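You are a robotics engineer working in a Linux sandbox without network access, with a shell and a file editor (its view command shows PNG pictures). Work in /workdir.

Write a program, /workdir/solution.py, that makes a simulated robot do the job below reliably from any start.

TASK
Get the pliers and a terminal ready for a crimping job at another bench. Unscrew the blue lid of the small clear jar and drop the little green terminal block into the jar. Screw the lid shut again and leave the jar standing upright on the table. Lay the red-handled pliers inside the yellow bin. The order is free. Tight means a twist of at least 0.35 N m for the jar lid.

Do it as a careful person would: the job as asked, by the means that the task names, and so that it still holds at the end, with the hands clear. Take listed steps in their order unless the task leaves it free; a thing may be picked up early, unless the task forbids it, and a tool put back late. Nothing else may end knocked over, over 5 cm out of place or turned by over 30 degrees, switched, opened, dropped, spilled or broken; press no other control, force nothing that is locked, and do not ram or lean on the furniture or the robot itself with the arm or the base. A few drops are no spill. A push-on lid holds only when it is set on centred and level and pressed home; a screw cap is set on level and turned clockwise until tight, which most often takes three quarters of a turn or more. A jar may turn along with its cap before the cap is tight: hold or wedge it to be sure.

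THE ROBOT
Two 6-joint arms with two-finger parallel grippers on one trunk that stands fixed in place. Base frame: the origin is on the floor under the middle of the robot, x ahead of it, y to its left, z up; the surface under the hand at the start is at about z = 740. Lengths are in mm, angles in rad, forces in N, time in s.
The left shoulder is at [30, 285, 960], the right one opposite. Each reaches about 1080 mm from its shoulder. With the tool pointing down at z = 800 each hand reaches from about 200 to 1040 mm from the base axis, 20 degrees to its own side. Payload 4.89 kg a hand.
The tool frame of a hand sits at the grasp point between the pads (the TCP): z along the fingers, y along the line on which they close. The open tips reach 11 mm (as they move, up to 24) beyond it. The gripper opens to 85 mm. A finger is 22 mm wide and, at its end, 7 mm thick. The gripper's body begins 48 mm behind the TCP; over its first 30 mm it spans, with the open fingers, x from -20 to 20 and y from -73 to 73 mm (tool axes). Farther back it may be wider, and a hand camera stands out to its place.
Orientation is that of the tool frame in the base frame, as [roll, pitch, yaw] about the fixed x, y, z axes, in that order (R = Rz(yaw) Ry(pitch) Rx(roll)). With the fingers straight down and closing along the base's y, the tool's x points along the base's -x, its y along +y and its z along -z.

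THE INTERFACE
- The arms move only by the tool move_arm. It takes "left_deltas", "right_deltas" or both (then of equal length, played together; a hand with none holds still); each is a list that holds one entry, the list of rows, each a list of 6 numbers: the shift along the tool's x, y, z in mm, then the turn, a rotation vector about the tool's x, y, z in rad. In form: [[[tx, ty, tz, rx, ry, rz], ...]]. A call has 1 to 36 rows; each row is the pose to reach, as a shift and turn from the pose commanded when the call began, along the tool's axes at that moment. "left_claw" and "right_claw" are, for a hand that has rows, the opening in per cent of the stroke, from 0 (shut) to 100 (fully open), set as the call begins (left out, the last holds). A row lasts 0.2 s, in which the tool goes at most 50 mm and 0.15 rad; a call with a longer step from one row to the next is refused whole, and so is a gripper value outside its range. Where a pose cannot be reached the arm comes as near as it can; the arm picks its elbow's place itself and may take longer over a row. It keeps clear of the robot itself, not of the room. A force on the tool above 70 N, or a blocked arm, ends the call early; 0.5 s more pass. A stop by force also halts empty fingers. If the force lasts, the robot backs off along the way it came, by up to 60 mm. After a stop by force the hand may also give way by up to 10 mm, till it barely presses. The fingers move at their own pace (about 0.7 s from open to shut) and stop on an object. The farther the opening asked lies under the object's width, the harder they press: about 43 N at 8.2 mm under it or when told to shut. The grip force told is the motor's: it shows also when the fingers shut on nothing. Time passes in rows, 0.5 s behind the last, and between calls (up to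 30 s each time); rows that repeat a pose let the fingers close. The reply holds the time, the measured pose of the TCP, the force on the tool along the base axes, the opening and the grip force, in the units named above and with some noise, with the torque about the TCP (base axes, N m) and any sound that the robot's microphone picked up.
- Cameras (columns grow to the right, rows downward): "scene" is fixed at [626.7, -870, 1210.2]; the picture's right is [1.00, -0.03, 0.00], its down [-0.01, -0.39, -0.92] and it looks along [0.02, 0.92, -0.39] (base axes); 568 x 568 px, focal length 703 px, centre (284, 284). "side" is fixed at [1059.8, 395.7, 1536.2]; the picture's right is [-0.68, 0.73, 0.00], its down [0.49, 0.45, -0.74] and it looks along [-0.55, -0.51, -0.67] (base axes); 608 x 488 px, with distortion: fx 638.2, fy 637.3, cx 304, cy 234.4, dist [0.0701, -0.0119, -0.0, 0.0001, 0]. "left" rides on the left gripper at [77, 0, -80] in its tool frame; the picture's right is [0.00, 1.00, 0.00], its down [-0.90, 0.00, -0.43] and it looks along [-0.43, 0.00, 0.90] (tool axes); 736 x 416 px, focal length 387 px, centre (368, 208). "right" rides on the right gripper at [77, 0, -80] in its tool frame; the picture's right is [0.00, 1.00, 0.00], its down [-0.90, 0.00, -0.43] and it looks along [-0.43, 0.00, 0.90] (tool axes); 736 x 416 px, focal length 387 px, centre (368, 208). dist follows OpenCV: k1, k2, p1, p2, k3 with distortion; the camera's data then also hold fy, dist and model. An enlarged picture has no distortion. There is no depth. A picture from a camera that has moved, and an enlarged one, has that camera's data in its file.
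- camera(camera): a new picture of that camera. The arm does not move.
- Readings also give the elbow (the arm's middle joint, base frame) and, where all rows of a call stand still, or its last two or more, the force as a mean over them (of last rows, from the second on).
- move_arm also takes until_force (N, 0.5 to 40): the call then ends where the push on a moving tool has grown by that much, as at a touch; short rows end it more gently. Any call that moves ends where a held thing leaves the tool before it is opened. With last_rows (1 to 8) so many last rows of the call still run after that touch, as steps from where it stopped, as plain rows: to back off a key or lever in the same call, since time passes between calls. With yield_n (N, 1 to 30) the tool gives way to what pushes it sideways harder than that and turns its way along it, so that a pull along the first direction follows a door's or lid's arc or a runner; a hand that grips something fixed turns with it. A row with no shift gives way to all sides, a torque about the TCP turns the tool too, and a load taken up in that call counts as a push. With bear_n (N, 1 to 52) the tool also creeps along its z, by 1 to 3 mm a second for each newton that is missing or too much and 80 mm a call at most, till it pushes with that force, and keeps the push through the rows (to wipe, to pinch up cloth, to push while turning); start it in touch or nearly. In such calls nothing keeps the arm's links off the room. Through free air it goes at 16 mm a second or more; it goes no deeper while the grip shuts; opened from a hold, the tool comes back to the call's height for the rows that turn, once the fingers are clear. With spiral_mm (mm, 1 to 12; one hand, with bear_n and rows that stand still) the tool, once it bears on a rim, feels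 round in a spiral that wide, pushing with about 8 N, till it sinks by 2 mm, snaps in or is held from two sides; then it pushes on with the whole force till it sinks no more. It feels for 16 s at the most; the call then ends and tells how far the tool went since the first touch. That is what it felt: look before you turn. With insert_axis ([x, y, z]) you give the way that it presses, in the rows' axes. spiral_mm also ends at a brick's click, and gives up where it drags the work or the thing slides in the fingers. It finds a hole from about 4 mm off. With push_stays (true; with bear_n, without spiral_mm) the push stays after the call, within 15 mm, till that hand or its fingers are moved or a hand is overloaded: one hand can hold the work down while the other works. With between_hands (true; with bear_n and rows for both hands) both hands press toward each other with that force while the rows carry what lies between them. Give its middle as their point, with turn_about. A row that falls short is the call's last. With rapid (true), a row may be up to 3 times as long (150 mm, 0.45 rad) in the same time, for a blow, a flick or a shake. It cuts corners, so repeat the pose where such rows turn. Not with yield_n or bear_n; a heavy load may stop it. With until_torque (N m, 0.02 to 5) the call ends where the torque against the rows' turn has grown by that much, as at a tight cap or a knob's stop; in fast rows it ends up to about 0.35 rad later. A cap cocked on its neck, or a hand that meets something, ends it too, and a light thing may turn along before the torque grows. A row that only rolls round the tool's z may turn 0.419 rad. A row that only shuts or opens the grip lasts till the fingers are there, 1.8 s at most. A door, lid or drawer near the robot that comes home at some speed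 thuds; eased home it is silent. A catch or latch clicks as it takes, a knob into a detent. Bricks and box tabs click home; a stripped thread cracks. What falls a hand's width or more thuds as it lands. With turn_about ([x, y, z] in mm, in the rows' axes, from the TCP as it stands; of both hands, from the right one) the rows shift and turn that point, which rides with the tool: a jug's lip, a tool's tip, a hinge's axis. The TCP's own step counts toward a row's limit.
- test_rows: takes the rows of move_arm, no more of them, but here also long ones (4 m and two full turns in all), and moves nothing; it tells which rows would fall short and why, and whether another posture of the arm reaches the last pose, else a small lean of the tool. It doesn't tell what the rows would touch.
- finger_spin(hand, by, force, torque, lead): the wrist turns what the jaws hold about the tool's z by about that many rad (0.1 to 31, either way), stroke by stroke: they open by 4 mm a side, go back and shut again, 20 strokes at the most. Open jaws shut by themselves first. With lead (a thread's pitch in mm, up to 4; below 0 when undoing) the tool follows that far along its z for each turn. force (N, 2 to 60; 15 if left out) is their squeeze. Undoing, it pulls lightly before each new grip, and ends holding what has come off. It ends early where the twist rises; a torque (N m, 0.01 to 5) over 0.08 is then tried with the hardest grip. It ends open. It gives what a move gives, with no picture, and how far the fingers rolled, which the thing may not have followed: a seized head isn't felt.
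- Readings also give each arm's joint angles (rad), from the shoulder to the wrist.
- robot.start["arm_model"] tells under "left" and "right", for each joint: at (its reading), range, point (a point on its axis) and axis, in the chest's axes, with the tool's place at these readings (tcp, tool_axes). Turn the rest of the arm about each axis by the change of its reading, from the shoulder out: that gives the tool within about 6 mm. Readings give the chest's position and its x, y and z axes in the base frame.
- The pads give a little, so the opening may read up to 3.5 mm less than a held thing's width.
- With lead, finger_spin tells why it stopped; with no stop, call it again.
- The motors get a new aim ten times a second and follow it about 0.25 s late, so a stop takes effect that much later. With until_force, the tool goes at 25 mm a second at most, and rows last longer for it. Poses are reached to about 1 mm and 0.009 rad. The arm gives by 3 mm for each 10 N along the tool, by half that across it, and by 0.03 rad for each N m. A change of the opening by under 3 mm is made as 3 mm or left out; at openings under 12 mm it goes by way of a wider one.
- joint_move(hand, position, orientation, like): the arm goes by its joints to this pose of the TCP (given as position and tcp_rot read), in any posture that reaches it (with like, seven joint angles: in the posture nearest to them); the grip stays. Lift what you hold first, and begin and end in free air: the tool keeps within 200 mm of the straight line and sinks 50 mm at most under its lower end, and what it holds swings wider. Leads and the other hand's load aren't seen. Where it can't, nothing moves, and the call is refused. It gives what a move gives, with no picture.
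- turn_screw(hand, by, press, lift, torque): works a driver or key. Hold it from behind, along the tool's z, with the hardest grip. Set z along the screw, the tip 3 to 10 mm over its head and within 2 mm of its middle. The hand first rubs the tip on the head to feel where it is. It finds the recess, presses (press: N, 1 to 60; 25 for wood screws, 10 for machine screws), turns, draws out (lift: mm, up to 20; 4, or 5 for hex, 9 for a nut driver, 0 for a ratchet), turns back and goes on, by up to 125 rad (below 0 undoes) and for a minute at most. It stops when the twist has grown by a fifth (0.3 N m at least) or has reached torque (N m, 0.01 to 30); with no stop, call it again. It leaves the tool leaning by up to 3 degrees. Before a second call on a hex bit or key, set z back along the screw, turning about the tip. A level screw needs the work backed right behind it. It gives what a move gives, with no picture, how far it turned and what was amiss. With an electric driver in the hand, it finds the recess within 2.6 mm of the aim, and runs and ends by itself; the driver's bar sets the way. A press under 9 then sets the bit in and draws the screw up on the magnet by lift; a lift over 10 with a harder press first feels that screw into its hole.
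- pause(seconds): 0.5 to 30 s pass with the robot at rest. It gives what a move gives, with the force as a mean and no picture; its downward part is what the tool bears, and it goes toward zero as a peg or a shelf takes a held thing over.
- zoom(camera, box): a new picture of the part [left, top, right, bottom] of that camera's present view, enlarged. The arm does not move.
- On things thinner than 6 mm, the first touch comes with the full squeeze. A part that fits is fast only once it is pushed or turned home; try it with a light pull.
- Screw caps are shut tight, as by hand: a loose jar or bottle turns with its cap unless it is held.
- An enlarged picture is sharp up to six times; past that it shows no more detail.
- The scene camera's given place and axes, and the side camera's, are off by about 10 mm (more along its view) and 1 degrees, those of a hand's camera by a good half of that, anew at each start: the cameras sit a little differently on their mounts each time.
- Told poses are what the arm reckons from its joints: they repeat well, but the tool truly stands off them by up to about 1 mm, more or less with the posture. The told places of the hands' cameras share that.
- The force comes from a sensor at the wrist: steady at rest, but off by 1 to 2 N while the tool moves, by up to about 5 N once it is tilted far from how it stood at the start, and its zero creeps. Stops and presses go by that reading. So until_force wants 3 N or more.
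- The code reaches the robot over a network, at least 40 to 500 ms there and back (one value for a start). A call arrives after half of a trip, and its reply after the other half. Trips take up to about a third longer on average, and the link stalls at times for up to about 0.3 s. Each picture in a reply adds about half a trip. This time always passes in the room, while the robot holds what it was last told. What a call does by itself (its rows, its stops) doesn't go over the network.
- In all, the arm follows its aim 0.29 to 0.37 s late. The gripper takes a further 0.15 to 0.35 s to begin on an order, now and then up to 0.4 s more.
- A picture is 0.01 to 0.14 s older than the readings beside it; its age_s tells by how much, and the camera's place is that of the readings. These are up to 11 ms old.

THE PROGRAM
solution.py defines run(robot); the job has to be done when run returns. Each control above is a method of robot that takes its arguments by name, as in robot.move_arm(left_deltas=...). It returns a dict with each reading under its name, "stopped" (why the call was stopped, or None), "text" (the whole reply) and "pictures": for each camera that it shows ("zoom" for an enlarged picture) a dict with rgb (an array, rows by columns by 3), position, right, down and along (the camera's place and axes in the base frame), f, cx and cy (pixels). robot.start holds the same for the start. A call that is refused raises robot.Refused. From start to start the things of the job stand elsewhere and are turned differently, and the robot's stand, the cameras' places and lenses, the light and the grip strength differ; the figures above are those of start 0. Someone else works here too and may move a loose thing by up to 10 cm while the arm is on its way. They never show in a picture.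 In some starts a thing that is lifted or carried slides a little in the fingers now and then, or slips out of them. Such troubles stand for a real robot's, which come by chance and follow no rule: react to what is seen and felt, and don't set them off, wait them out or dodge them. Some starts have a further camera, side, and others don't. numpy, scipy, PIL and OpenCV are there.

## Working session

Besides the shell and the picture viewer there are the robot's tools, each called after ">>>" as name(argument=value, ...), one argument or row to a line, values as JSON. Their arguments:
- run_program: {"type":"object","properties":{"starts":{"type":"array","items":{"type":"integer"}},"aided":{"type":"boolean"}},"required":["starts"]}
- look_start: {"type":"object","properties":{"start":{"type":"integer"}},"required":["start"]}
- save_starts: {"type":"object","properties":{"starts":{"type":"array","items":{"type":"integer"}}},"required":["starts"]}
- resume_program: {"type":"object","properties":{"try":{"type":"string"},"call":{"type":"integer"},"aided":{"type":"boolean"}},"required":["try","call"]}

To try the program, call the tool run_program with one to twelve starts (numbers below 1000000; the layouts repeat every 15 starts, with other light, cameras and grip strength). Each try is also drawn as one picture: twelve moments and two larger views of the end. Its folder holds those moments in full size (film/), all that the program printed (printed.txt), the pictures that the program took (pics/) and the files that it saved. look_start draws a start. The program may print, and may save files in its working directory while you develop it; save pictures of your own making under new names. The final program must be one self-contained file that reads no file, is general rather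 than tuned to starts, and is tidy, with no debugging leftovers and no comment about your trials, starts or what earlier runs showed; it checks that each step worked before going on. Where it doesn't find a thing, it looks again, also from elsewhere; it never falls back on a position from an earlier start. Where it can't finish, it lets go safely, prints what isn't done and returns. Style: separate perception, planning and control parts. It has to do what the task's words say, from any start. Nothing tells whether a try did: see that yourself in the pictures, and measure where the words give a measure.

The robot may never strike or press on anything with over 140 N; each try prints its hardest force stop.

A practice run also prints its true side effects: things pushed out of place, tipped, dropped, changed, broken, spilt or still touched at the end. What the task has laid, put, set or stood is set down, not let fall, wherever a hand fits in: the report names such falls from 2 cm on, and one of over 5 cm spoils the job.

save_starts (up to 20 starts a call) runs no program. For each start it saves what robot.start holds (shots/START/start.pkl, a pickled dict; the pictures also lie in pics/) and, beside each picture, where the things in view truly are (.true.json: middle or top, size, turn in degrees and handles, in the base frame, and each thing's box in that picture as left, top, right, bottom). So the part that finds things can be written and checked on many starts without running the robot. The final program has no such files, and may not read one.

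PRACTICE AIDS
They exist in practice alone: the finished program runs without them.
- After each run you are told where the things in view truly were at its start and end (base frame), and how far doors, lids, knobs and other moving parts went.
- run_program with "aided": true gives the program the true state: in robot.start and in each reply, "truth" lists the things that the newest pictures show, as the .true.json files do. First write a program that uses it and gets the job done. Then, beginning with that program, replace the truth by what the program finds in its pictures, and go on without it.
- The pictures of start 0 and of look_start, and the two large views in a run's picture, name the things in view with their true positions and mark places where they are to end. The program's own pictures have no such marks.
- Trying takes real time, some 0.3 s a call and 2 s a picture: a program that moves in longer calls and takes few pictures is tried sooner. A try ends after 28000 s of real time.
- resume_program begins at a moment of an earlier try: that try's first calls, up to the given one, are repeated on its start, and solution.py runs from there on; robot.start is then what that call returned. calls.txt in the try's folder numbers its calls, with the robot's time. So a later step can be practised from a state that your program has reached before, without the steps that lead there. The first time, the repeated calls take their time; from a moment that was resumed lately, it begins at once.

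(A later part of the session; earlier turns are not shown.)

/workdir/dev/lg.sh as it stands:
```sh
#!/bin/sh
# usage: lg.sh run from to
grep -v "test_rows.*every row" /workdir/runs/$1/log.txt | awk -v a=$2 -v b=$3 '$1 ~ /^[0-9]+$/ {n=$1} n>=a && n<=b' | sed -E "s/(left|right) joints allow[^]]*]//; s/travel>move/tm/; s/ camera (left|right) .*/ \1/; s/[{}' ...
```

>>> run_program(
  starts=[300,301,302,303,304,305,306,307,308,309,310,311],
  aided=true,
)

```text
start 300: the program ran to its end; ended at 461 s after 229 calls; force stops 0; side effects: none; picture: runs/031_start300/film.png
truly, at the start (base frame, mm): parts jar middle [650.0, 0.0, 775.0], turned -90.0 degrees; terminal block middle [755.0, -163.0, 745.0], turned 156.0 degrees; pliers middle [807.0, -266.0, 748.0], turned -94.0 degrees; parts bin middle [607.0, 185.0, 802.0], turned 95.0 degrees; jar lid middle [650.0, 0.0, 807.0], turned -90.0 degrees; claw finger middle [825.0, 146.0, 828.0], turned to 17.5 degrees (shut 0.0, open 35.0); claw boom middle [836.0, 238.0, 826.0], turned to -0.0 degrees (shut -25.0, open 50.0); claw wrist middle [839.0, 185.0, 815.0], turned to 0.0 degrees (shut -75.0, open 75.0); stripboard middle [725.0, -245.0, 748.0], turned -84.0 degrees; claw turntable middle [841.0, 285.0, 815.0], turned to -0.0 degrees (shut -75.0, open 75.0); claw thumb middle [865.0, 146.0, 828.0], turned to 17.5 degrees (shut 0.0, open 35.0)
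truly, at the end (base frame, mm): parts jar middle [650.0, 0.0, 775.0], turned -92.0 degrees; terminal block middle [650.0, 0.0, 749.0], turned -34.0 degrees; pliers middle [596.0, 175.0, 752.0], turned 4.0 degrees; parts bin middle [607.0, 185.0, 802.0], turned 95.0 degrees
truly, parts that move: claw finger turns from 0 (shut) to 35 (open) degrees: 17.5 at the start, 17.5 to 17.5 on the way, 17.5 at the end; claw boom turns from -25 (shut) to 50 (open) degrees: -0 at the start, -0 to -0 on the way, -0 at the end; claw wrist turns from -75 (shut) to 75 (open) degrees: 0 at the start, 0 to 0 on the way, 0 at the end; claw turntable turns from -75 (shut) to 75 (open) degrees: -0 at the start, -0 to -0 on the way, -0 at the end; claw thumb turns from 0 (shut) to 35 (open) degrees: 17.5 at the start, 17.5 to 17.5 on the way, 17.5 at the end; tester slider slides from 0 (shut) to 10 (open) mm: -0 at the start, -0 to -0 on the way, -0 at the end; heater switch turns from -12 (shut) to 12 (open) degrees: -12 at the start, -12 to -12 on the way, -12 at the end
Done: the pliers lie in the bin.
Done: the terminal block is in the jar.
Done: the lid is screwed tight.
Done: the jar stands upright.

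start 301: the program ran to its end; ended at 511 s after 230 calls; force stops 0; side effects: none; picture: runs/031_start301/film.png
truly, at the start (base frame, mm): parts jar middle [650.0, 0.0, 775.0], turned -90.0 degrees; terminal block middle [717.0, -20.0, 745.0], turned 107.0 degrees; pliers middle [803.0, -170.0, 748.0], turned -88.0 degrees; parts bin middle [634.0, 219.0, 802.0], turned 22.0 degrees; claw boom middle [836.0, 238.0, 826.0], turned to -0.0 degrees (shut -25.0, open 50.0); claw finger middle [825.0, 146.0, 828.0], turned to 17.5 degrees (shut 0.0, open 35.0); jar lid middle [650.0, 0.0, 807.0], turned -90.0 degrees; claw wrist middle [839.0, 185.0, 815.0], turned to 0.0 degrees (shut -75.0, open 75.0); claw turntable middle [841.0, 285.0, 815.0], turned to -0.0 degrees (shut -75.0, open 75.0); claw thumb middle [865.0, 146.0, 828.0], turned to 17.5 degrees (shut 0.0, open 35.0); stripboard middle [725.0, -245.0, 748.0], turned -84.0 degrees
truly, at the end (base frame, mm): parts jar middle [650.0, -1.0, 775.0], turned -92.0 degrees; terminal block middle [650.0, 0.0, 749.0], turned -33.0 degrees; pliers middle [645.0, 213.0, 752.0], turned 112.0 degrees; parts bin middle [634.0, 219.0, 802.0], turned 22.0 degrees
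truly, parts that move: claw boom turns from -25 (shut) to 50 (open) degrees: -0 at the start, -0 to -0 on the way, -0 at the end; claw finger turns from 0 (shut) to 35 (open) degrees: 17.5 at the start, 17.5 to 17.5 on the way, 17.5 at the end; claw wrist turns from -75 (shut) to 75 (open) degrees: 0 at the start, 0 to 0 on the way, 0 at the end; claw turntable turns from -75 (shut) to 75 (open) degrees: -0 at the start, -0 to -0 on the way, -0 at the end; claw thumb turns from 0 (shut) to 35 (open) degrees: 17.5 at the start, 17.5 to 17.5 on the way, 17.5 at the end
Done: the pliers lie in the bin.
Done: the terminal block is in the jar.
Done: the lid is screwed tight.
Done: the jar stands upright.

start 302: the program ran to its end; ended at 594 s after 289 calls; force stops 0; side effects: none; picture: runs/031_start302/film.png
truly, at the start (base frame, mm): parts jar middle [650.0, 0.0, 775.0], turned -90.0 degrees; terminal block middle [776.0, -152.0, 745.0], turned -15.0 degrees; pliers middle [763.0, -333.0, 748.0], turned 172.0 degrees; parts bin middle [580.0, 191.0, 802.0], turned -174.0 degrees; jar lid middle [650.0, 0.0, 807.0], turned -90.0 degrees; stripboard middle [725.0, -245.0, 748.0], turned -84.0 degrees; claw finger middle [825.0, 146.0, 828.0], turned to 17.5 degrees (shut 0.0, open 35.0); claw boom middle [836.0, 238.0, 826.0], turned to -0.0 degrees (shut -25.0, open 50.0); claw wrist middle [839.0, 185.0, 815.0], turned to 0.0 degrees (shut -75.0, open 75.0)
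truly, at the end (base frame, mm): parts jar middle [651.0, 0.0, 775.0], turned -92.0 degrees; terminal block middle [651.0, -1.0, 749.0], turned -34.0 degrees; pliers middle [590.0, 177.0, 752.0], turned 97.0 degrees; parts bin middle [580.0, 191.0, 802.0], turned -174.0 degrees
truly, parts that move: claw finger turns from 0 (shut) to 35 (open) degrees: 17.5 at the start, 17.5 to 17.5 on the way, 17.5 at the end; claw boom turns from -25 (shut) to 50 (open) degrees: -0 at the start, -0 to -0 on the way, -0 at the end; claw wrist turns from -75 (shut) to 75 (open) degrees: 0 at the start, 0 to 0 on the way, 0 at the end; claw thumb turns from 0 (shut) to 35 (open) degrees: 17.5 at the start, 17.5 to 17.5 on the way, 17.5 at the end; claw turntable turns from -75 (shut) to 75 (open) degrees: -0 at the start, -0 to -0 on the way, -0 at the end; tester slider slides from 0 (shut) to 10 (open) mm: -0 at the start, -0 to -0 on the way, -0 at the end; heater switch turns from -12 (shut) to 12 (open) degrees: -12 at the start, -12 to -12 on the way, -12 at the end; voltage dial turns from 0 (shut) to 270 (open) degrees: 112.5 at the start, 112.5 to 112.5 on the way, 112.5 at the end
Trouble: the pliers slipped out of the fingers.
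Trouble: the pliers slipped out of the fingers.
Done: the pliers lie in the bin.
Done: the terminal block is in the jar.
Done: the lid is screwed tight.
Done: the jar stands upright.

start 303: the program ran to its end; ended at 467 s after 238 calls; force stops 0; side effects: none; picture: runs/031_start303/film.png
truly, at the start (base frame, mm): parts jar middle [600.0, 50.0, 775.0], turned -90.0 degrees; terminal block middle [695.0, 3.0, 745.0], turned 52.0 degrees; pliers middle [775.0, -197.0, 748.0], turned -89.0 degrees; parts bin middle [505.0, 264.0, 802.0], turned -58.0 degrees; claw boom middle [786.0, 288.0, 826.0], turned to -0.0 degrees (shut -25.0, open 50.0); claw turntable middle [791.0, 335.0, 815.0], turned to -0.0 degrees (shut -75.0, open 75.0); claw wrist middle [789.0, 235.0, 815.0], turned to 0.0 degrees (shut -75.0, open 75.0); claw finger middle [775.0, 196.0, 828.0], turned to 17.5 degrees (shut 0.0, open 35.0); claw thumb middle [815.0, 196.0, 828.0], turned to 17.5 degrees (shut 0.0, open 35.0); servo lead rig plug middle [816.0, 387.0, 762.0], turned -90.0 degrees; servo claw rig middle [795.0, 335.0, 765.0], turned -90.0 degrees; jar lid middle [600.0, 50.0, 807.0], turned -90.0 degrees; claw knob middle [733.0, 644.0, 769.0], turned to 0.0 degrees (shut -150.0, open 150.0); stripboard middle [675.0, -195.0, 748.0], turned -84.0 degrees; tilt knob middle [713.0, 669.0, 769.0], turned to -50.0 degrees (shut -150.0, open 150.0)
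truly, at the end (base frame, mm): parts jar middle [600.0, 50.0, 775.0], turned -92.0 degrees; terminal block middle [599.0, 50.0, 749.0], turned 151.0 degrees; pliers middle [501.0, 251.0, 752.0], turned 32.0 degrees; parts bin middle [505.0, 264.0, 802.0], turned -58.0 degrees; tester slider middle [711.0, -457.0, 764.0], slid to -0.0 (shut 0.0, open 10.0); pan knob middle [674.0, 719.0, 769.0], turned to 0.0 degrees (shut -150.0, open 150.0)
truly, parts that move: claw boom turns from -25 (shut) to 50 (open) degrees: -0 at the start, -0 to -0 on the way, -0 at the end; claw turntable turns from -75 (shut) to 75 (open) degrees: -0 at the start, -0 to -0 on the way, -0 at the end; claw wrist turns from -75 (shut) to 75 (open) degrees: 0 at the start, 0 to 0 on the way, 0 at the end; claw finger turns from 0 (shut) to 35 (open) degrees: 17.5 at the start, 17.5 to 17.5 on the way, 17.5 at the end; claw thumb turns from 0 (shut) to 35 (open) degrees: 17.5 at the start, 17.5 to 17.5 on the way, 17.5 at the end; claw knob turns from -150 (shut) to 150 (open) degrees: 0 at the start, 0 to 0 on the way, 0 at the end; tilt knob turns from -150 (shut) to 150 (open) degrees: -50 at the start, -50 to -50 on the way, -50 at the end; pan knob turns from -150 (shut) to 150 (open) degrees: 0 at the start, 0 to 0 on the way, 0 at the end
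Done: the pliers lie in the bin.
Done: the terminal block is in the jar.
Done: the lid is screwed tight.
Done: the jar stands upright.

start 304: the program ran to its end; ended at 465 s after 261 calls; force stops 0; side effects: none; picture: runs/031_start304/film.png
truly, at the start (base frame, mm): parts jar middle [650.0, 50.0, 775.0], turned -90.0 degrees; terminal block middle [802.0, -74.0, 745.0], turned -72.0 degrees; pliers middle [701.0, -296.0, 748.0], turned 169.0 degrees; parts bin middle [617.0, 271.0, 802.0], turned -59.0 degrees; jar lid middle [650.0, 50.0, 807.0], turned -90.0 degrees; claw finger middle [825.0, 196.0, 828.0], turned to 17.5 degrees (shut 0.0, open 35.0); claw boom middle [836.0, 288.0, 826.0], turned to -0.0 degrees (shut -25.0, open 50.0); claw wrist middle [839.0, 235.0, 815.0], turned to 0.0 degrees (shut -75.0, open 75.0); claw thumb middle [865.0, 196.0, 828.0], turned to 17.5 degrees (shut 0.0, open 35.0); stripboard middle [725.0, -195.0, 748.0], turned -84.0 degrees; claw turntable middle [841.0, 335.0, 815.0], turned to -0.0 degrees (shut -75.0, open 75.0); cell tester middle [745.0, -425.0, 755.0], turned -90.0 degrees; tester slider middle [761.0, -457.0, 764.0], slid to -0.0 (shut 0.0, open 10.0); servo claw rig middle [845.0, 335.0, 765.0], turned -90.0 degrees; servo lead rig plug middle [866.0, 387.0, 762.0], turned -90.0 degrees
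truly, at the end (base frame, mm): parts jar middle [650.0, 50.0, 775.0], turned -92.0 degrees; terminal block middle [650.0, 50.0, 749.0], turned -31.0 degrees; pliers middle [612.0, 260.0, 752.0], turned 31.0 degrees; parts bin middle [617.0, 271.0, 802.0], turned -59.0 degrees
truly, parts that move: claw finger turns from 0 (shut) to 35 (open) degrees: 17.5 at the start, 17.5 to 17.5 on the way, 17.5 at the end; claw boom turns from -25 (shut) to 50 (open) degrees: -0 at the start, -0 to -0 on the way, -0 at the end; claw wrist turns from -75 (shut) to 75 (open) degrees: 0 at the start, 0 to 0 on the way, 0 at the end; claw thumb turns from 0 (shut) to 35 (open) degrees: 17.5 at the start, 17.5 to 17.5 on the way, 17.5 at the end; claw turntable turns from -75 (shut) to 75 (open) degrees: -0 at the start, -0 to -0 on the way, -0 at the end; tester slider slides from 0 (shut) to 10 (open) mm: -0 at the start, -0 to -0 on the way, -0 at the end; heater switch turns from -12 (shut) to 12 (open) degrees: -12 at the start, -12 to -12 on the way, -12 at the end
Trouble: the pliers slipped out of the fingers.
Done: the pliers lie in the bin.
Done: the terminal block is in the jar.
Done: the lid is screwed tight.
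Done: the jar stands upright.

start 305: the program ran to its end; ended at 479 s after 280 calls; force stops 0; side effects: none; picture: runs/031_start305/film.png
truly, at the start (base frame, mm): parts jar middle [650.0, 50.0, 775.0], turned -90.0 degrees; terminal block middle [715.0, -95.0, 745.0], turned -172.0 degrees; pliers middle [807.0, -215.0, 748.0], turned -94.0 degrees; parts bin middle [515.0, 339.0, 802.0], turned -108.0 degrees; jar lid middle [650.0, 50.0, 807.0], turned -90.0 degrees; stripboard middle [725.0, -195.0, 748.0], turned -84.0 degrees; claw boom middle [836.0, 288.0, 826.0], turned to -0.0 degrees (shut -25.0, open 50.0); claw finger middle [825.0, 196.0, 828.0], turned to 17.5 degrees (shut 0.0, open 35.0); claw turntable middle [841.0, 335.0, 815.0], turned to -0.0 degrees (shut -75.0, open 75.0); claw wrist middle [839.0, 235.0, 815.0], turned to 0.0 degrees (shut -75.0, open 75.0)
truly, at the end (base frame, mm): parts jar middle [650.0, 49.0, 775.0], turned -92.0 degrees; terminal block middle [649.0, 50.0, 749.0], turned -31.0 degrees; pliers middle [526.0, 343.0, 752.0], turned 163.0 degrees; parts bin middle [515.0, 339.0, 802.0], turned -108.0 degrees
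truly, parts that move: claw boom turns from -25 (shut) to 50 (open) degrees: -0 at the start, -0 to -0 on the way, -0 at the end; claw finger turns from 0 (shut) to 35 (open) degrees: 17.5 at the start, 17.5 to 17.5 on the way, 17.5 at the end; claw turntable turns from -75 (shut) to 75 (open) degrees: -0 at the start, -0 to -0 on the way, -0 at the end; claw wrist turns from -75 (shut) to 75 (open) degrees: 0 at the start, 0 to 0 on the way, 0 at the end; claw thumb turns from 0 (shut) to 35 (open) degrees: 17.5 at the start, 17.5 to 17.5 on the way, 17.5 at the end; tester slider slides from 0 (shut) to 10 (open) mm: -0 at the start, -0 to -0 on the way, -0 at the end
Trouble: the grip missed the terminal block.
Trouble: the terminal block slipped out of the fingers.
Done: the pliers lie in the bin.
Done: the terminal block is in the jar.
Done: the lid is screwed tight.
Done: the jar stands upright.

start 306: the program ran to its end; ended at 502 s after 262 calls; force stops 0; side effects: none; picture: runs/031_start306/film.png
truly, at the start (base frame, mm): parts jar middle [700.0, 0.0, 775.0], turned -90.0 degrees; terminal block middle [856.0, -88.0, 745.0], turned -62.0 degrees; pliers middle [865.0, -168.0, 748.0], turned -176.0 degrees; parts bin middle [667.0, 190.0, 802.0], turned -74.0 degrees; claw boom middle [886.0, 238.0, 826.0], turned to -0.0 degrees (shut -25.0, open 50.0); jar lid middle [700.0, 0.0, 807.0], turned -90.0 degrees; claw turntable middle [891.0, 285.0, 815.0], turned to -0.0 degrees (shut -75.0, open 75.0); claw finger middle [875.0, 146.0, 828.0], turned to 17.5 degrees (shut 0.0, open 35.0); claw wrist middle [889.0, 185.0, 815.0], turned to 0.0 degrees (shut -75.0, open 75.0); stripboard middle [775.0, -245.0, 748.0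], turned -84.0 degrees; claw thumb middle [915.0, 146.0, 828.0], turned to 17.5 degrees (shut 0.0, open 35.0); servo claw rig middle [895.0, 285.0, 765.0], turned -90.0 degrees
truly, at the end (base frame, mm): parts jar middle [700.0, -1.0, 775.0], turned -91.0 degrees; terminal block middle [698.0, -1.0, 749.0], turned -36.0 degrees; pliers middle [678.0, 200.0, 752.0], turned -164.0 degrees; parts bin middle [667.0, 190.0, 802.0], turned -74.0 degrees
truly, parts that move: claw boom turns from -25 (shut) to 50 (open) degrees: -0 at the start, -0 to -0 on the way, -0 at the end; claw turntable turns from -75 (shut) to 75 (open) degrees: -0 at the start, -0 to -0 on the way, -0 at the end; claw finger turns from 0 (shut) to 35 (open) degrees: 17.5 at the start, 17.5 to 17.5 on the way, 17.5 at the end; claw wrist turns from -75 (shut) to 75 (open) degrees: 0 at the start, 0 to 0 on the way, 0 at the end; claw thumb turns from 0 (shut) to 35 (open) degrees: 17.5 at the start, 17.5 to 17.5 on the way, 17.5 at the end
Trouble: the grip missed the pliers.
Done: the pliers lie in the bin.
Done: the terminal block is in the jar.
Done: the lid is screwed tight.
Done: the jar stands upright.

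start 307: the program ran to its end; ended at 413 s after 231 calls; force stops 0; side effects: none; picture: runs/031_start307/film.png
truly, at the start (base frame, mm): parts jar middle [600.0, -50.0, 775.0], turned -90.0 degrees; terminal block middle [688.0, -203.0, 745.0], turned 149.0 degrees; pliers middle [530.0, -294.0, 748.0], turned 138.0 degrees; parts bin middle [520.0, 282.0, 802.0], turned -80.0 degrees; jar lid middle [600.0, -50.0, 807.0], turned -90.0 degrees; stripboard middle [675.0, -295.0, 748.0], turned -84.0 degrees; claw boom middle [786.0, 188.0, 826.0], turned to -0.0 degrees (shut -25.0, open 50.0); claw finger middle [775.0, 96.0, 828.0], turned to 17.5 degrees (shut 0.0, open 35.0)
truly, at the end (base frame, mm): parts jar middle [601.0, -50.0, 775.0], turned -92.0 degrees; terminal block middle [600.0, -49.0, 749.0], turned -35.0 degrees; pliers middle [514.0, 274.0, 752.0], turned 9.0 degrees; parts bin middle [520.0, 282.0, 802.0], turned -80.0 degrees; tester slider middle [711.0, -557.0, 764.0], slid to -0.0 (shut 0.0, open 10.0); cell tester middle [695.0, -525.0, 755.0], turned -90.0 degrees; knob board middle [722.0, 587.0, 760.0], turned -52.0 degrees
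truly, parts that move: claw boom turns from -25 (shut) to 50 (open) degrees: -0 at the start, -0 to -0 on the way, -0 at the end; claw finger turns from 0 (shut) to 35 (open) degrees: 17.5 at the start, 17.5 to 17.5 on the way, 17.5 at the end; pan knob turns from -150 (shut) to 150 (open) degrees: 0 at the start, 0 to 0 on the way, 0 at the end; roll knob turns from -150 (shut) to 150 (open) degrees: -0 at the start, -0 to -0 on the way, -0 at the end; tilt knob turns from -150 (shut) to 150 (open) degrees: -50 at the start, -50 to -50 on the way, -50 at the end; claw knob turns from -150 (shut) to 150 (open) degrees: 0 at the start, 0 to 0 on the way, 0 at the end; claw thumb turns from 0 (shut) to 35 (open) degrees: 17.5 at the start, 17.5 to 17.5 on the way, 17.5 at the end; claw wrist turns from -75 (shut) to 75 (open) degrees: 0 at the start, 0 to 0 on the way, 0 at the end
Done: the pliers lie in the bin.
Done: the terminal block is in the jar.
Done: the lid is screwed tight.
Done: the jar stands upright.

start 308: the program ran to its end; ended at 448 s after 244 calls; force stops 0; side effects: none; picture: runs/031_start308/film.png
truly, at the start (base frame, mm): parts jar middle [650.0, 0.0, 775.0], turned -90.0 degrees; terminal block middle [748.0, -169.0, 745.0], turned 108.0 degrees; pliers middle [739.0, -347.0, 748.0], turned -174.0 degrees; parts bin middle [577.0, 226.0, 802.0], turned 136.0 degrees; stripboard middle [725.0, -245.0, 748.0], turned -84.0 degrees; claw boom middle [836.0, 238.0, 826.0], turned to -0.0 degrees (shut -25.0, open 50.0); claw turntable middle [841.0, 285.0, 815.0], turned to -0.0 degrees (shut -75.0, open 75.0); claw finger middle [825.0, 146.0, 828.0], turned to 17.5 degrees (shut 0.0, open 35.0); claw wrist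 middle [839.0, 185.0, 815.0], turned to 0.0 degrees (shut -75.0, open 75.0); jar lid middle [650.0, 0.0, 807.0], turned -90.0 degrees; cell tester middle [745.0, -475.0, 755.0], turned -90.0 degrees; claw thumb middle [865.0, 146.0, 828.0], turned to 17.5 degrees (shut 0.0, open 35.0); tester slider middle [761.0, -507.0, 764.0], slid to -0.0 (shut 0.0, open 10.0); servo claw rig middle [845.0, 285.0, 765.0], turned -90.0 degrees; flux pen middle [835.0, -456.0, 746.0], turned -97.0 degrees; soldering iron middle [910.0, -395.0, 770.0], turned -90.0 degrees
truly, at the end (base frame, mm): parts jar middle [652.0, 0.0, 775.0], turned -92.0 degrees; terminal block middle [650.0, 0.0, 749.0], turned -34.0 degrees; pliers middle [579.0, 238.0, 752.0], turned -134.0 degrees; parts bin middle [577.0, 226.0, 802.0], turned 136.0 degrees
truly, parts that move: claw boom turns from -25 (shut) to 50 (open) degrees: -0 at the start, -0 to -0 on the way, -0 at the end; claw turntable turns from -75 (shut) to 75 (open) degrees: -0 at the start, -0 to -0 on the way, -0 at the end; claw finger turns from 0 (shut) to 35 (open) degrees: 17.5 at the start, 17.5 to 17.5 on the way, 17.5 at the end; claw wrist turns from -75 (shut) to 75 (open) degrees: 0 at the start, 0 to 0 on the way, 0 at the end; claw thumb turns from 0 (shut) to 35 (open) degrees: 17.5 at the start, 17.5 to 17.5 on the way, 17.5 at the end; tester slider slides from 0 (shut) to 10 (open) mm: -0 at the start, -0 to -0 on the way, -0 at the end; heater switch turns from -12 (shut) to 12 (open) degrees: -12 at the start, -12 to -12 on the way, -12 at the end
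Trouble: the terminal block slipped out of the fingers.
Done: the pliers lie in the bin.
Done: the terminal block is in the jar.
Done: the lid is screwed tight.
Done: the jar stands upright.

start 309: the program ran to its end; ended at 575 s after 298 calls; force stops 0; side effects: none; picture: runs/031_start309/film.png
truly, at the start (base frame, mm): parts jar middle [700.0, 50.0, 775.0], turned -90.0 degrees; terminal block middle [896.0, -20.0, 745.0], turned 106.0 degrees; pliers middle [894.0, -113.0, 748.0], turned -3.0 degrees; parts bin middle [650.0, 274.0, 802.0], turned 68.0 degrees; jar lid middle [700.0, 50.0, 807.0], turned -90.0 degrees
truly, at the end (base frame, mm): parts jar middle [699.0, 50.0, 775.0], turned -91.0 degrees; terminal block middle [699.0, 51.0, 749.0], turned -33.0 degrees; pliers middle [664.0, 278.0, 752.0], turned 157.0 degrees; parts bin middle [650.0, 274.0, 802.0], turned 68.0 degrees
truly, parts that move: claw finger turns from 0 (shut) to 35 (open) degrees: 17.5 at the start, 17.5 to 17.5 on the way, 17.5 at the end; claw thumb turns from 0 (shut) to 35 (open) degrees: 17.5 at the start, 17.5 to 17.5 on the way, 17.5 at the end; claw wrist turns from -75 (shut) to 75 (open) degrees: 0 at the start, 0 to 0 on the way, 0 at the end; claw boom turns from -25 (shut) to 50 (open) degrees: -0 at the start, -0 to -0 on the way, -0 at the end; claw turntable turns from -75 (shut) to 75 (open) degrees: -0 at the start, -0 to -0 on the way, -0 at the end
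Done: the pliers lie in the bin.
Done: the terminal block is in the jar.
Done: the lid is screwed tight.
Done: the jar stands upright.

start 310: the program ran to its end; ended at 572 s after 286 calls; force stops 0; side effects: none; picture: runs/031_start310/film.png
truly, at the start (base frame, mm): parts jar middle [650.0, 50.0, 775.0], turned -90.0 degrees; terminal block middle [826.0, -20.0, 745.0], turned 0.0 degrees; pliers middle [820.0, -172.0, 748.0], turned -77.0 degrees; parts bin middle [536.0, 370.0, 802.0], turned -170.0 degrees; jar lid middle [650.0, 50.0, 807.0], turned -90.0 degrees; stripboard middle [725.0, -195.0, 748.0], turned -84.0 degrees
truly, at the end (base frame, mm): parts jar middle [652.0, 50.0, 775.0], turned -94.0 degrees; terminal block middle [650.0, 51.0, 749.0], turned -33.0 degrees; pliers middle [545.0, 362.0, 752.0], turned 103.0 degrees; parts bin middle [536.0, 370.0, 802.0], turned -170.0 degrees
truly, parts that move: claw finger turns from 0 (shut) to 35 (open) degrees: 17.5 at the start, 17.5 to 17.5 on the way, 17.5 at the end; claw thumb turns from 0 (shut) to 35 (open) degrees: 17.5 at the start, 17.5 to 17.5 on the way, 17.5 at the end; claw wrist turns from -75 (shut) to 75 (open) degrees: 0 at the start, 0 to 0 on the way, 0 at the end; claw boom turns from -25 (shut) to 50 (open) degrees: -0 at the start, -0 to -0 on the way, -0 at the end; claw turntable turns from -75 (shut) to 75 (open) degrees: -0 at the start, -0 to -0 on the way, -0 at the end; tester slider slides from 0 (shut) to 10 (open) mm: -0 at the start, -0 to -0 on the way, -0 at the end
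Trouble: the last look does not show the pliers.
Done: the pliers lie in the bin.
Done: the terminal block is in the jar.
Done: the lid is screwed tight.
Done: the jar stands upright.

start 311: the program ran to its end; ended at 544 s after 272 calls; force stops 0; side effects: none; picture: runs/031_start311/film.png
truly, at the start (base frame, mm): parts jar middle [650.0, -50.0, 775.0], turned -90.0 degrees; terminal block middle [701.0, -148.0, 745.0], turned -87.0 degrees; pliers middle [807.0, -316.0, 748.0], turned -94.0 degrees; parts bin middle [569.0, 300.0, 802.0], turned -134.0 degrees; jar lid middle [650.0, -50.0, 807.0], turned -90.0 degrees; stripboard middle [725.0, -295.0, 748.0], turned -84.0 degrees; claw boom middle [836.0, 188.0, 826.0], turned to -0.0 degrees (shut -25.0, open 50.0); claw turntable middle [841.0, 235.0, 815.0], turned to -0.0 degrees (shut -75.0, open 75.0); claw finger middle [825.0, 96.0, 828.0], turned to 17.5 degrees (shut 0.0, open 35.0); claw wrist middle [839.0, 135.0, 815.0], turned to 0.0 degrees (shut -75.0, open 75.0)
truly, at the end (base frame, mm): parts jar middle [652.0, -50.0, 775.0], turned -92.0 degrees; terminal block middle [652.0, -50.0, 749.0], turned -40.0 degrees; pliers middle [583.0, 300.0, 752.0], turned 136.0 degrees; parts bin middle [569.0, 300.0, 802.0], turned -134.0 degrees
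truly, parts that move: claw boom turns from -25 (shut) to 50 (open) degrees: -0 at the start, -0 to -0 on the way, -0 at the end; claw turntable turns from -75 (shut) to 75 (open) degrees: -0 at the start, -0 to -0 on the way, -0 at the end; claw finger turns from 0 (shut) to 35 (open) degrees: 17.5 at the start, 17.5 to 17.5 on the way, 17.5 at the end; claw wrist turns from -75 (shut) to 75 (open) degrees: 0 at the start, 0 to 0 on the way, 0 at the end; pan knob turns from -150 (shut) to 150 (open) degrees: 0 at the start, 0 to 0 on the way, 0 at the end; claw thumb turns from 0 (shut) to 35 (open) degrees: 17.5 at the start, 17.5 to 17.5 on the way, 17.5 at the end; claw knob turns from -150 (shut) to 150 (open) degrees: 0 at the start, 0 to 0 on the way, 0 at the end; tilt knob turns from -150 (shut) to 150 (open) degrees: -50 at the start, -50 to -50 on the way, -50 at the end
Trouble: the grip missed the terminal block.
Trouble: the lid has slid too far in the fingers.
Done: the pliers lie in the bin.
Done: the terminal block is in the jar.
Done: the lid is screwed tight.
Done: the jar stands upright.
```

```bash
cd /workdir && python3 dev/rep.py 031 | cut -c1-200
```

```text
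031_start300 twist ['0.46'] spirals 0 Fmax 4.2 
031_start301 twist ['0.6'] spirals 0 Fmax 5.6 
031_start302 twist ['0.57'] spirals 0 Fmax 3.3 
   81 step>pick>rise the pliers slipped out of the fingers. 1.9s [758, -340, 762]->[758, -340, 878] pliers [759, -333, 748] 167.0 1
   110 step>pick>rise the pliers slipped out of the fingers. 2.0s [754, -339, 763]->[753, -338, 889] pliers [756, -321, 748] 161.0 1
031_start303 twist ['0.59'] spirals 0 Fmax 3.4 
031_start304 twist ['0.53'] spirals 0 Fmax 3.9 
   79 step>pick>rise the pliers slipped out of the fingers. 1.9s [697, -303, 763]->[696, -303, 884] pliers [692, -289, 748] 165.0 1
031_start305 twist ['0.6'] spirals 0 Fmax 5.5 
   112 bring_near>pick>grip the grip missed the terminal block.
   138 set_down>carry>travel the terminal block slipped out of the fingers. 4.3s [801, -68, 765]->[602, -63, 851] terminal block [654, -66, 745] -131.0 0
031_start306 twist ['0.47'] spirals 0 Fmax 5.2 
   81 step>pick>grip the grip missed the pliers.
031_start307 twist ['0.61'] spirals 0 Fmax 4.7 
031_start308 twist ['0.47'] spirals 0 Fmax 3.7 
   107 set_down>carry>travel the terminal block slipped out of the fingers. 6.6s [748, -168, 765]->[582, -126, 851] terminal block [602, -132, 745] -19.0 0
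031_start309 twist ['0.55'] spirals 0 Fmax 4.1 
031_start310 twist ['0.57'] spirals 0 Fmax 4.8 
   102 pick>hover>lower the last look does not show the pliers.
031_start311 twist ['0.58'] spirals 0 Fmax 4.3 
   110 bring_near>pick>grip the grip missed the terminal block.
   214 seat_lid>carry>travel the lid has slid too far in the fingers.
```

```bash
cd /workdir && for s in "305 106 113" "306 76 82" "311 105 111" "310 99 104" "311 205 222"; do set -- $s; echo == $1; dev/lg.sh 031_start$1 $2 $3 140 | sed -E 's/ T=\[[^]]*\]//' | grep -v "camera\|look left\|look right"; done
```

```text
== 305
 = find_terminal ([714.54,-94.25,739.84]),yaw=(0.14),spread=0.0)
108 bring_near>pick>hover right right_claw: 32.94 t=166.8 [715.2,-93.7,820.8] h=-171.6 l=0.1 F=[-0.6,-0.8,-0.1] gap=28.5
109 bring_near>pick>lower right force: 4.0 t=171.0 [714.9,-94.1,763.7] h=-171.6 l=0.1 F=[-1.2,-1.0,0.4] gap=28.5 stopped
 * terminal block [802.0,-69.0,745.0] -177.0 0
110 stage>bring_near>pick right t=172.2 [714.8,-94.1,765.5] h=-171.6 l=0.1 F=[-0.5,-0.2,-0.3] gap=28.5 
111 bring_near>pick>grip right right_claw: 0.0 t=173.9 [714.9,-94.1,765.5] h=-171.6 l=0.1 F=[-0.6,-0.2,-0.2] gap=0.0 
112 bring_near>pick>grip right right_claw: 32.94 t=175.4 [714.9,-94.1,765.5] h=-171.6 l=0.1 F=[-0.9,-0.2,-0.4] gap=28.1 
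 >>> Trouble: the grip missed the terminal block.
113 clear_hands>rise right t=178.0 [714.7,-94.2,930.1] h=-171.6 l=0.1 F=[-0.7,-0.8,-0.4] gap=28.1 
== 306
77 step>pick>hover right right_claw: 74.53 t=112.8 [862.2,-176.7,816.4] h=-175.6 l=0.2 F=[0.1,-0.2,0.3] gap=63.1 
78 step>pick>lower right force: 4.0 t=117.1 [862.3,-176.5,758.5] h=-175.6 l=0.2 F=[0.4,0.6,1.5] gap=63.1 stopped in row 
 * pliers [861.0,-128.0,748.0] -158.0 1
79 step>pick right t=118.4 [862.4,-176.6,762.6] h=-175.6 l=0.3 F=[0.1,0.5,-0.2] gap=63.1 
80 step>pick>grip right right_claw: 0.0 t=120.5 [862.5,-176.4,764.7] h=-175.6 l=0.3 F=[-1.8,0.0,5.0] gap=17.5 
 * pliers [857.0,-139.0,748.0] -153.0 1
81 step>pick>grip right right_claw: 74.53 t=123.0 [862.5,-176.6,764.7] h=-175.6 l=0.3 F=[0.6,-0.9,0.4] gap=62.9 
 * pliers [856.0,-133.0,748.0] -153.0 1
 >>> Trouble: the grip missed the pliers.
82 clear_hands>rise right t=125.7 [862.5,-176.5,930.3] h=-175.6 l=0.3 F=[0.2,0.4,0.1] gap=63.1 
== 311
106 bring_near>pick>hover right right_claw: 32.94 t=182.2 [701.4,-146.4,819.9] h=-85.9 l=0.1 F=[0.0,0.2,-0.3] gap=28.1 
107 bring_near>pick>lower right force: 4.0 t=186.8 [702.1,-146.4,763.7] h=-85.9 l=0.1 F=[-0.1,0.0,-0.2] gap=28.1 stopped
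 * terminal block [657.0,-196.0,745.0] -90.0 0
108 stage>bring_near>pick right t=188.2 [701.1,-146.4,765.9] h=-85.9 l=0.1 F=[-0.2,-0.2,-0.5] gap=28.1 
109 bring_near>pick>grip right right_claw: 0.0 t=190.1 [701.2,-146.4,765.9] h=-85.9 l=0.1 F=[-0.2,-0.2,-0.2] gap=0.0 
110 bring_near>pick>grip right right_claw: 32.94 t=192.1 [701.2,-146.4,765.9] h=-85.9 l=0.1 F=[-0.1,0.0,-0.3] gap=28.1 
 >>> Trouble: the grip missed the terminal block.
111 clear_hands>rise right t=194.9 [701.8,-146.6,931.2] h=-85.9 l=0.2 F=[-0.3,0.1,-0.6] gap=28.1 
== 310
101 pick>hover>travel left left_claw: 74.19 t=170.0 [519.4,-56.0,888.8] h=91.2 l=0.2 F=[0.5,0.0,0.3] gap=63.4 
102 pick>hover>lower left force: 6 t=174.2 [519.7,-55.0,817.2] h=91.2 l=0.2 F=[0.2,0.0,0.4] gap=63.4 
 * pliers [481.0,-141.0,748.0] 30.0 1
 = find_pliers None
 >>> Trouble: the last look does not show the pliers.
104 clear_hands>rise left t=180.0 [520.4,-55.2,929.6] h=91.2 l=0.2 F=[0.1,-0.2,-0.7] gap=63.4 
== 311
205 pick>hover>travel left left_claw: 95.29 t=388.7 [526.3,-39.6,890.1] h=149.9 l=0.1 F=[1.0,0.5,-0.2] gap=81.3 
206 pick>hover>lower left force: 6 t=393.1 [526.3,-39.2,814.2] h=149.9 l=0.1 F=[0.0,0.0,0.1] gap=81.3 
 = find_lid ([527.48,-39.76,751.11]),yaw=0.0,spread=0.0)
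209 close>pick>hover left left_claw: 95.29 t=395.5 [528.2,-39.1,814.5] h=149.9 l=0.1 F=[0.5,-0.3,-0.4] gap=81.3 
210 close>pick>lower left force: 4.0 t=400.1 [527.6,-39.6,752.7] h=150.0 l=0.1 F=[-0.5,0.2,-0.1] gap=81.3 stopped in row
211 step>close>pick left t=401.5 [527.6,-39.8,759.9] h=149.9 l=0.1 F=[-0.4,0.5,-0.8] gap=81.3 
212 close>pick>grip left left_claw: 0.0 t=404.1 [527.7,-39.9,760.1] h=149.9 l=0.1 F=[-0.5,0.4,-0.8] gap=60.4 
213 close>pick>rise left t=406.3 [527.7,-39.6,851.8] h=149.9 l=0.1 F=[0.6,0.1,-0.7] gap=60.4 
 * jar lid [527.0,-39.0,838.0] -78.0 0
214 seat_lid>carry>travel left t=408.3 [651.3,-49.7,852.8] h=131.1 l=0.2 F=[-0.6,0.3,-0.4] gap=60.0 
 * terminal block [652.0,-50.0,749.0] -39.0 0
 * jar lid [650.0,-49.0,843.0] -100.0 0
 = find_lid ([650.24,-48.91,849.61]),yaw=0.0,spread=0.0)
 >>> Trouble: the lid has slid too far in the fingers.
216 set_down>carry>travel left t=410.8 [527.3,-39.8,851.9] h=149.6 l=0.1 F=[0.9,-0.3,-0.6] gap=60.0 
 * terminal block [651.0,-50.0,749.0] -39.0 0
 * jar lid [526.0,-39.0,843.0] -81.0 0
217 clear_hands>set_down>lower left force: 4.0 t=417.1 [527.6,-40.3,759.7] h=149.6 l=0.1 F=[0.0,-0.1,-0.8] gap=60.0 stop
 * jar lid [526.0,-39.0,750.0] -81.0 0
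218 clear_hands>set_down>grip left left_claw: 83.52 t=418.9 [527.6,-40.4,759.7] h=149.6 l=0.1 F=[-0.3,0.0,-1.4] gap=70.7 
 * jar lid [526.0,-39.0,746.0] -81.0 0
219 clear_hands>set_down>rise left t=421.7 [527.7,-40.2,930.0] h=149.6 l=0.1 F=[-0.3,0.8,-1.3] gap=70.7 
221 review>look_at>travel left left_claw: 100.0 t=425.8 [655.2,-103.3,925.9] h=94.1 l=22.2 F=[0.7,0.1,-0.2] gap=84.8 
```

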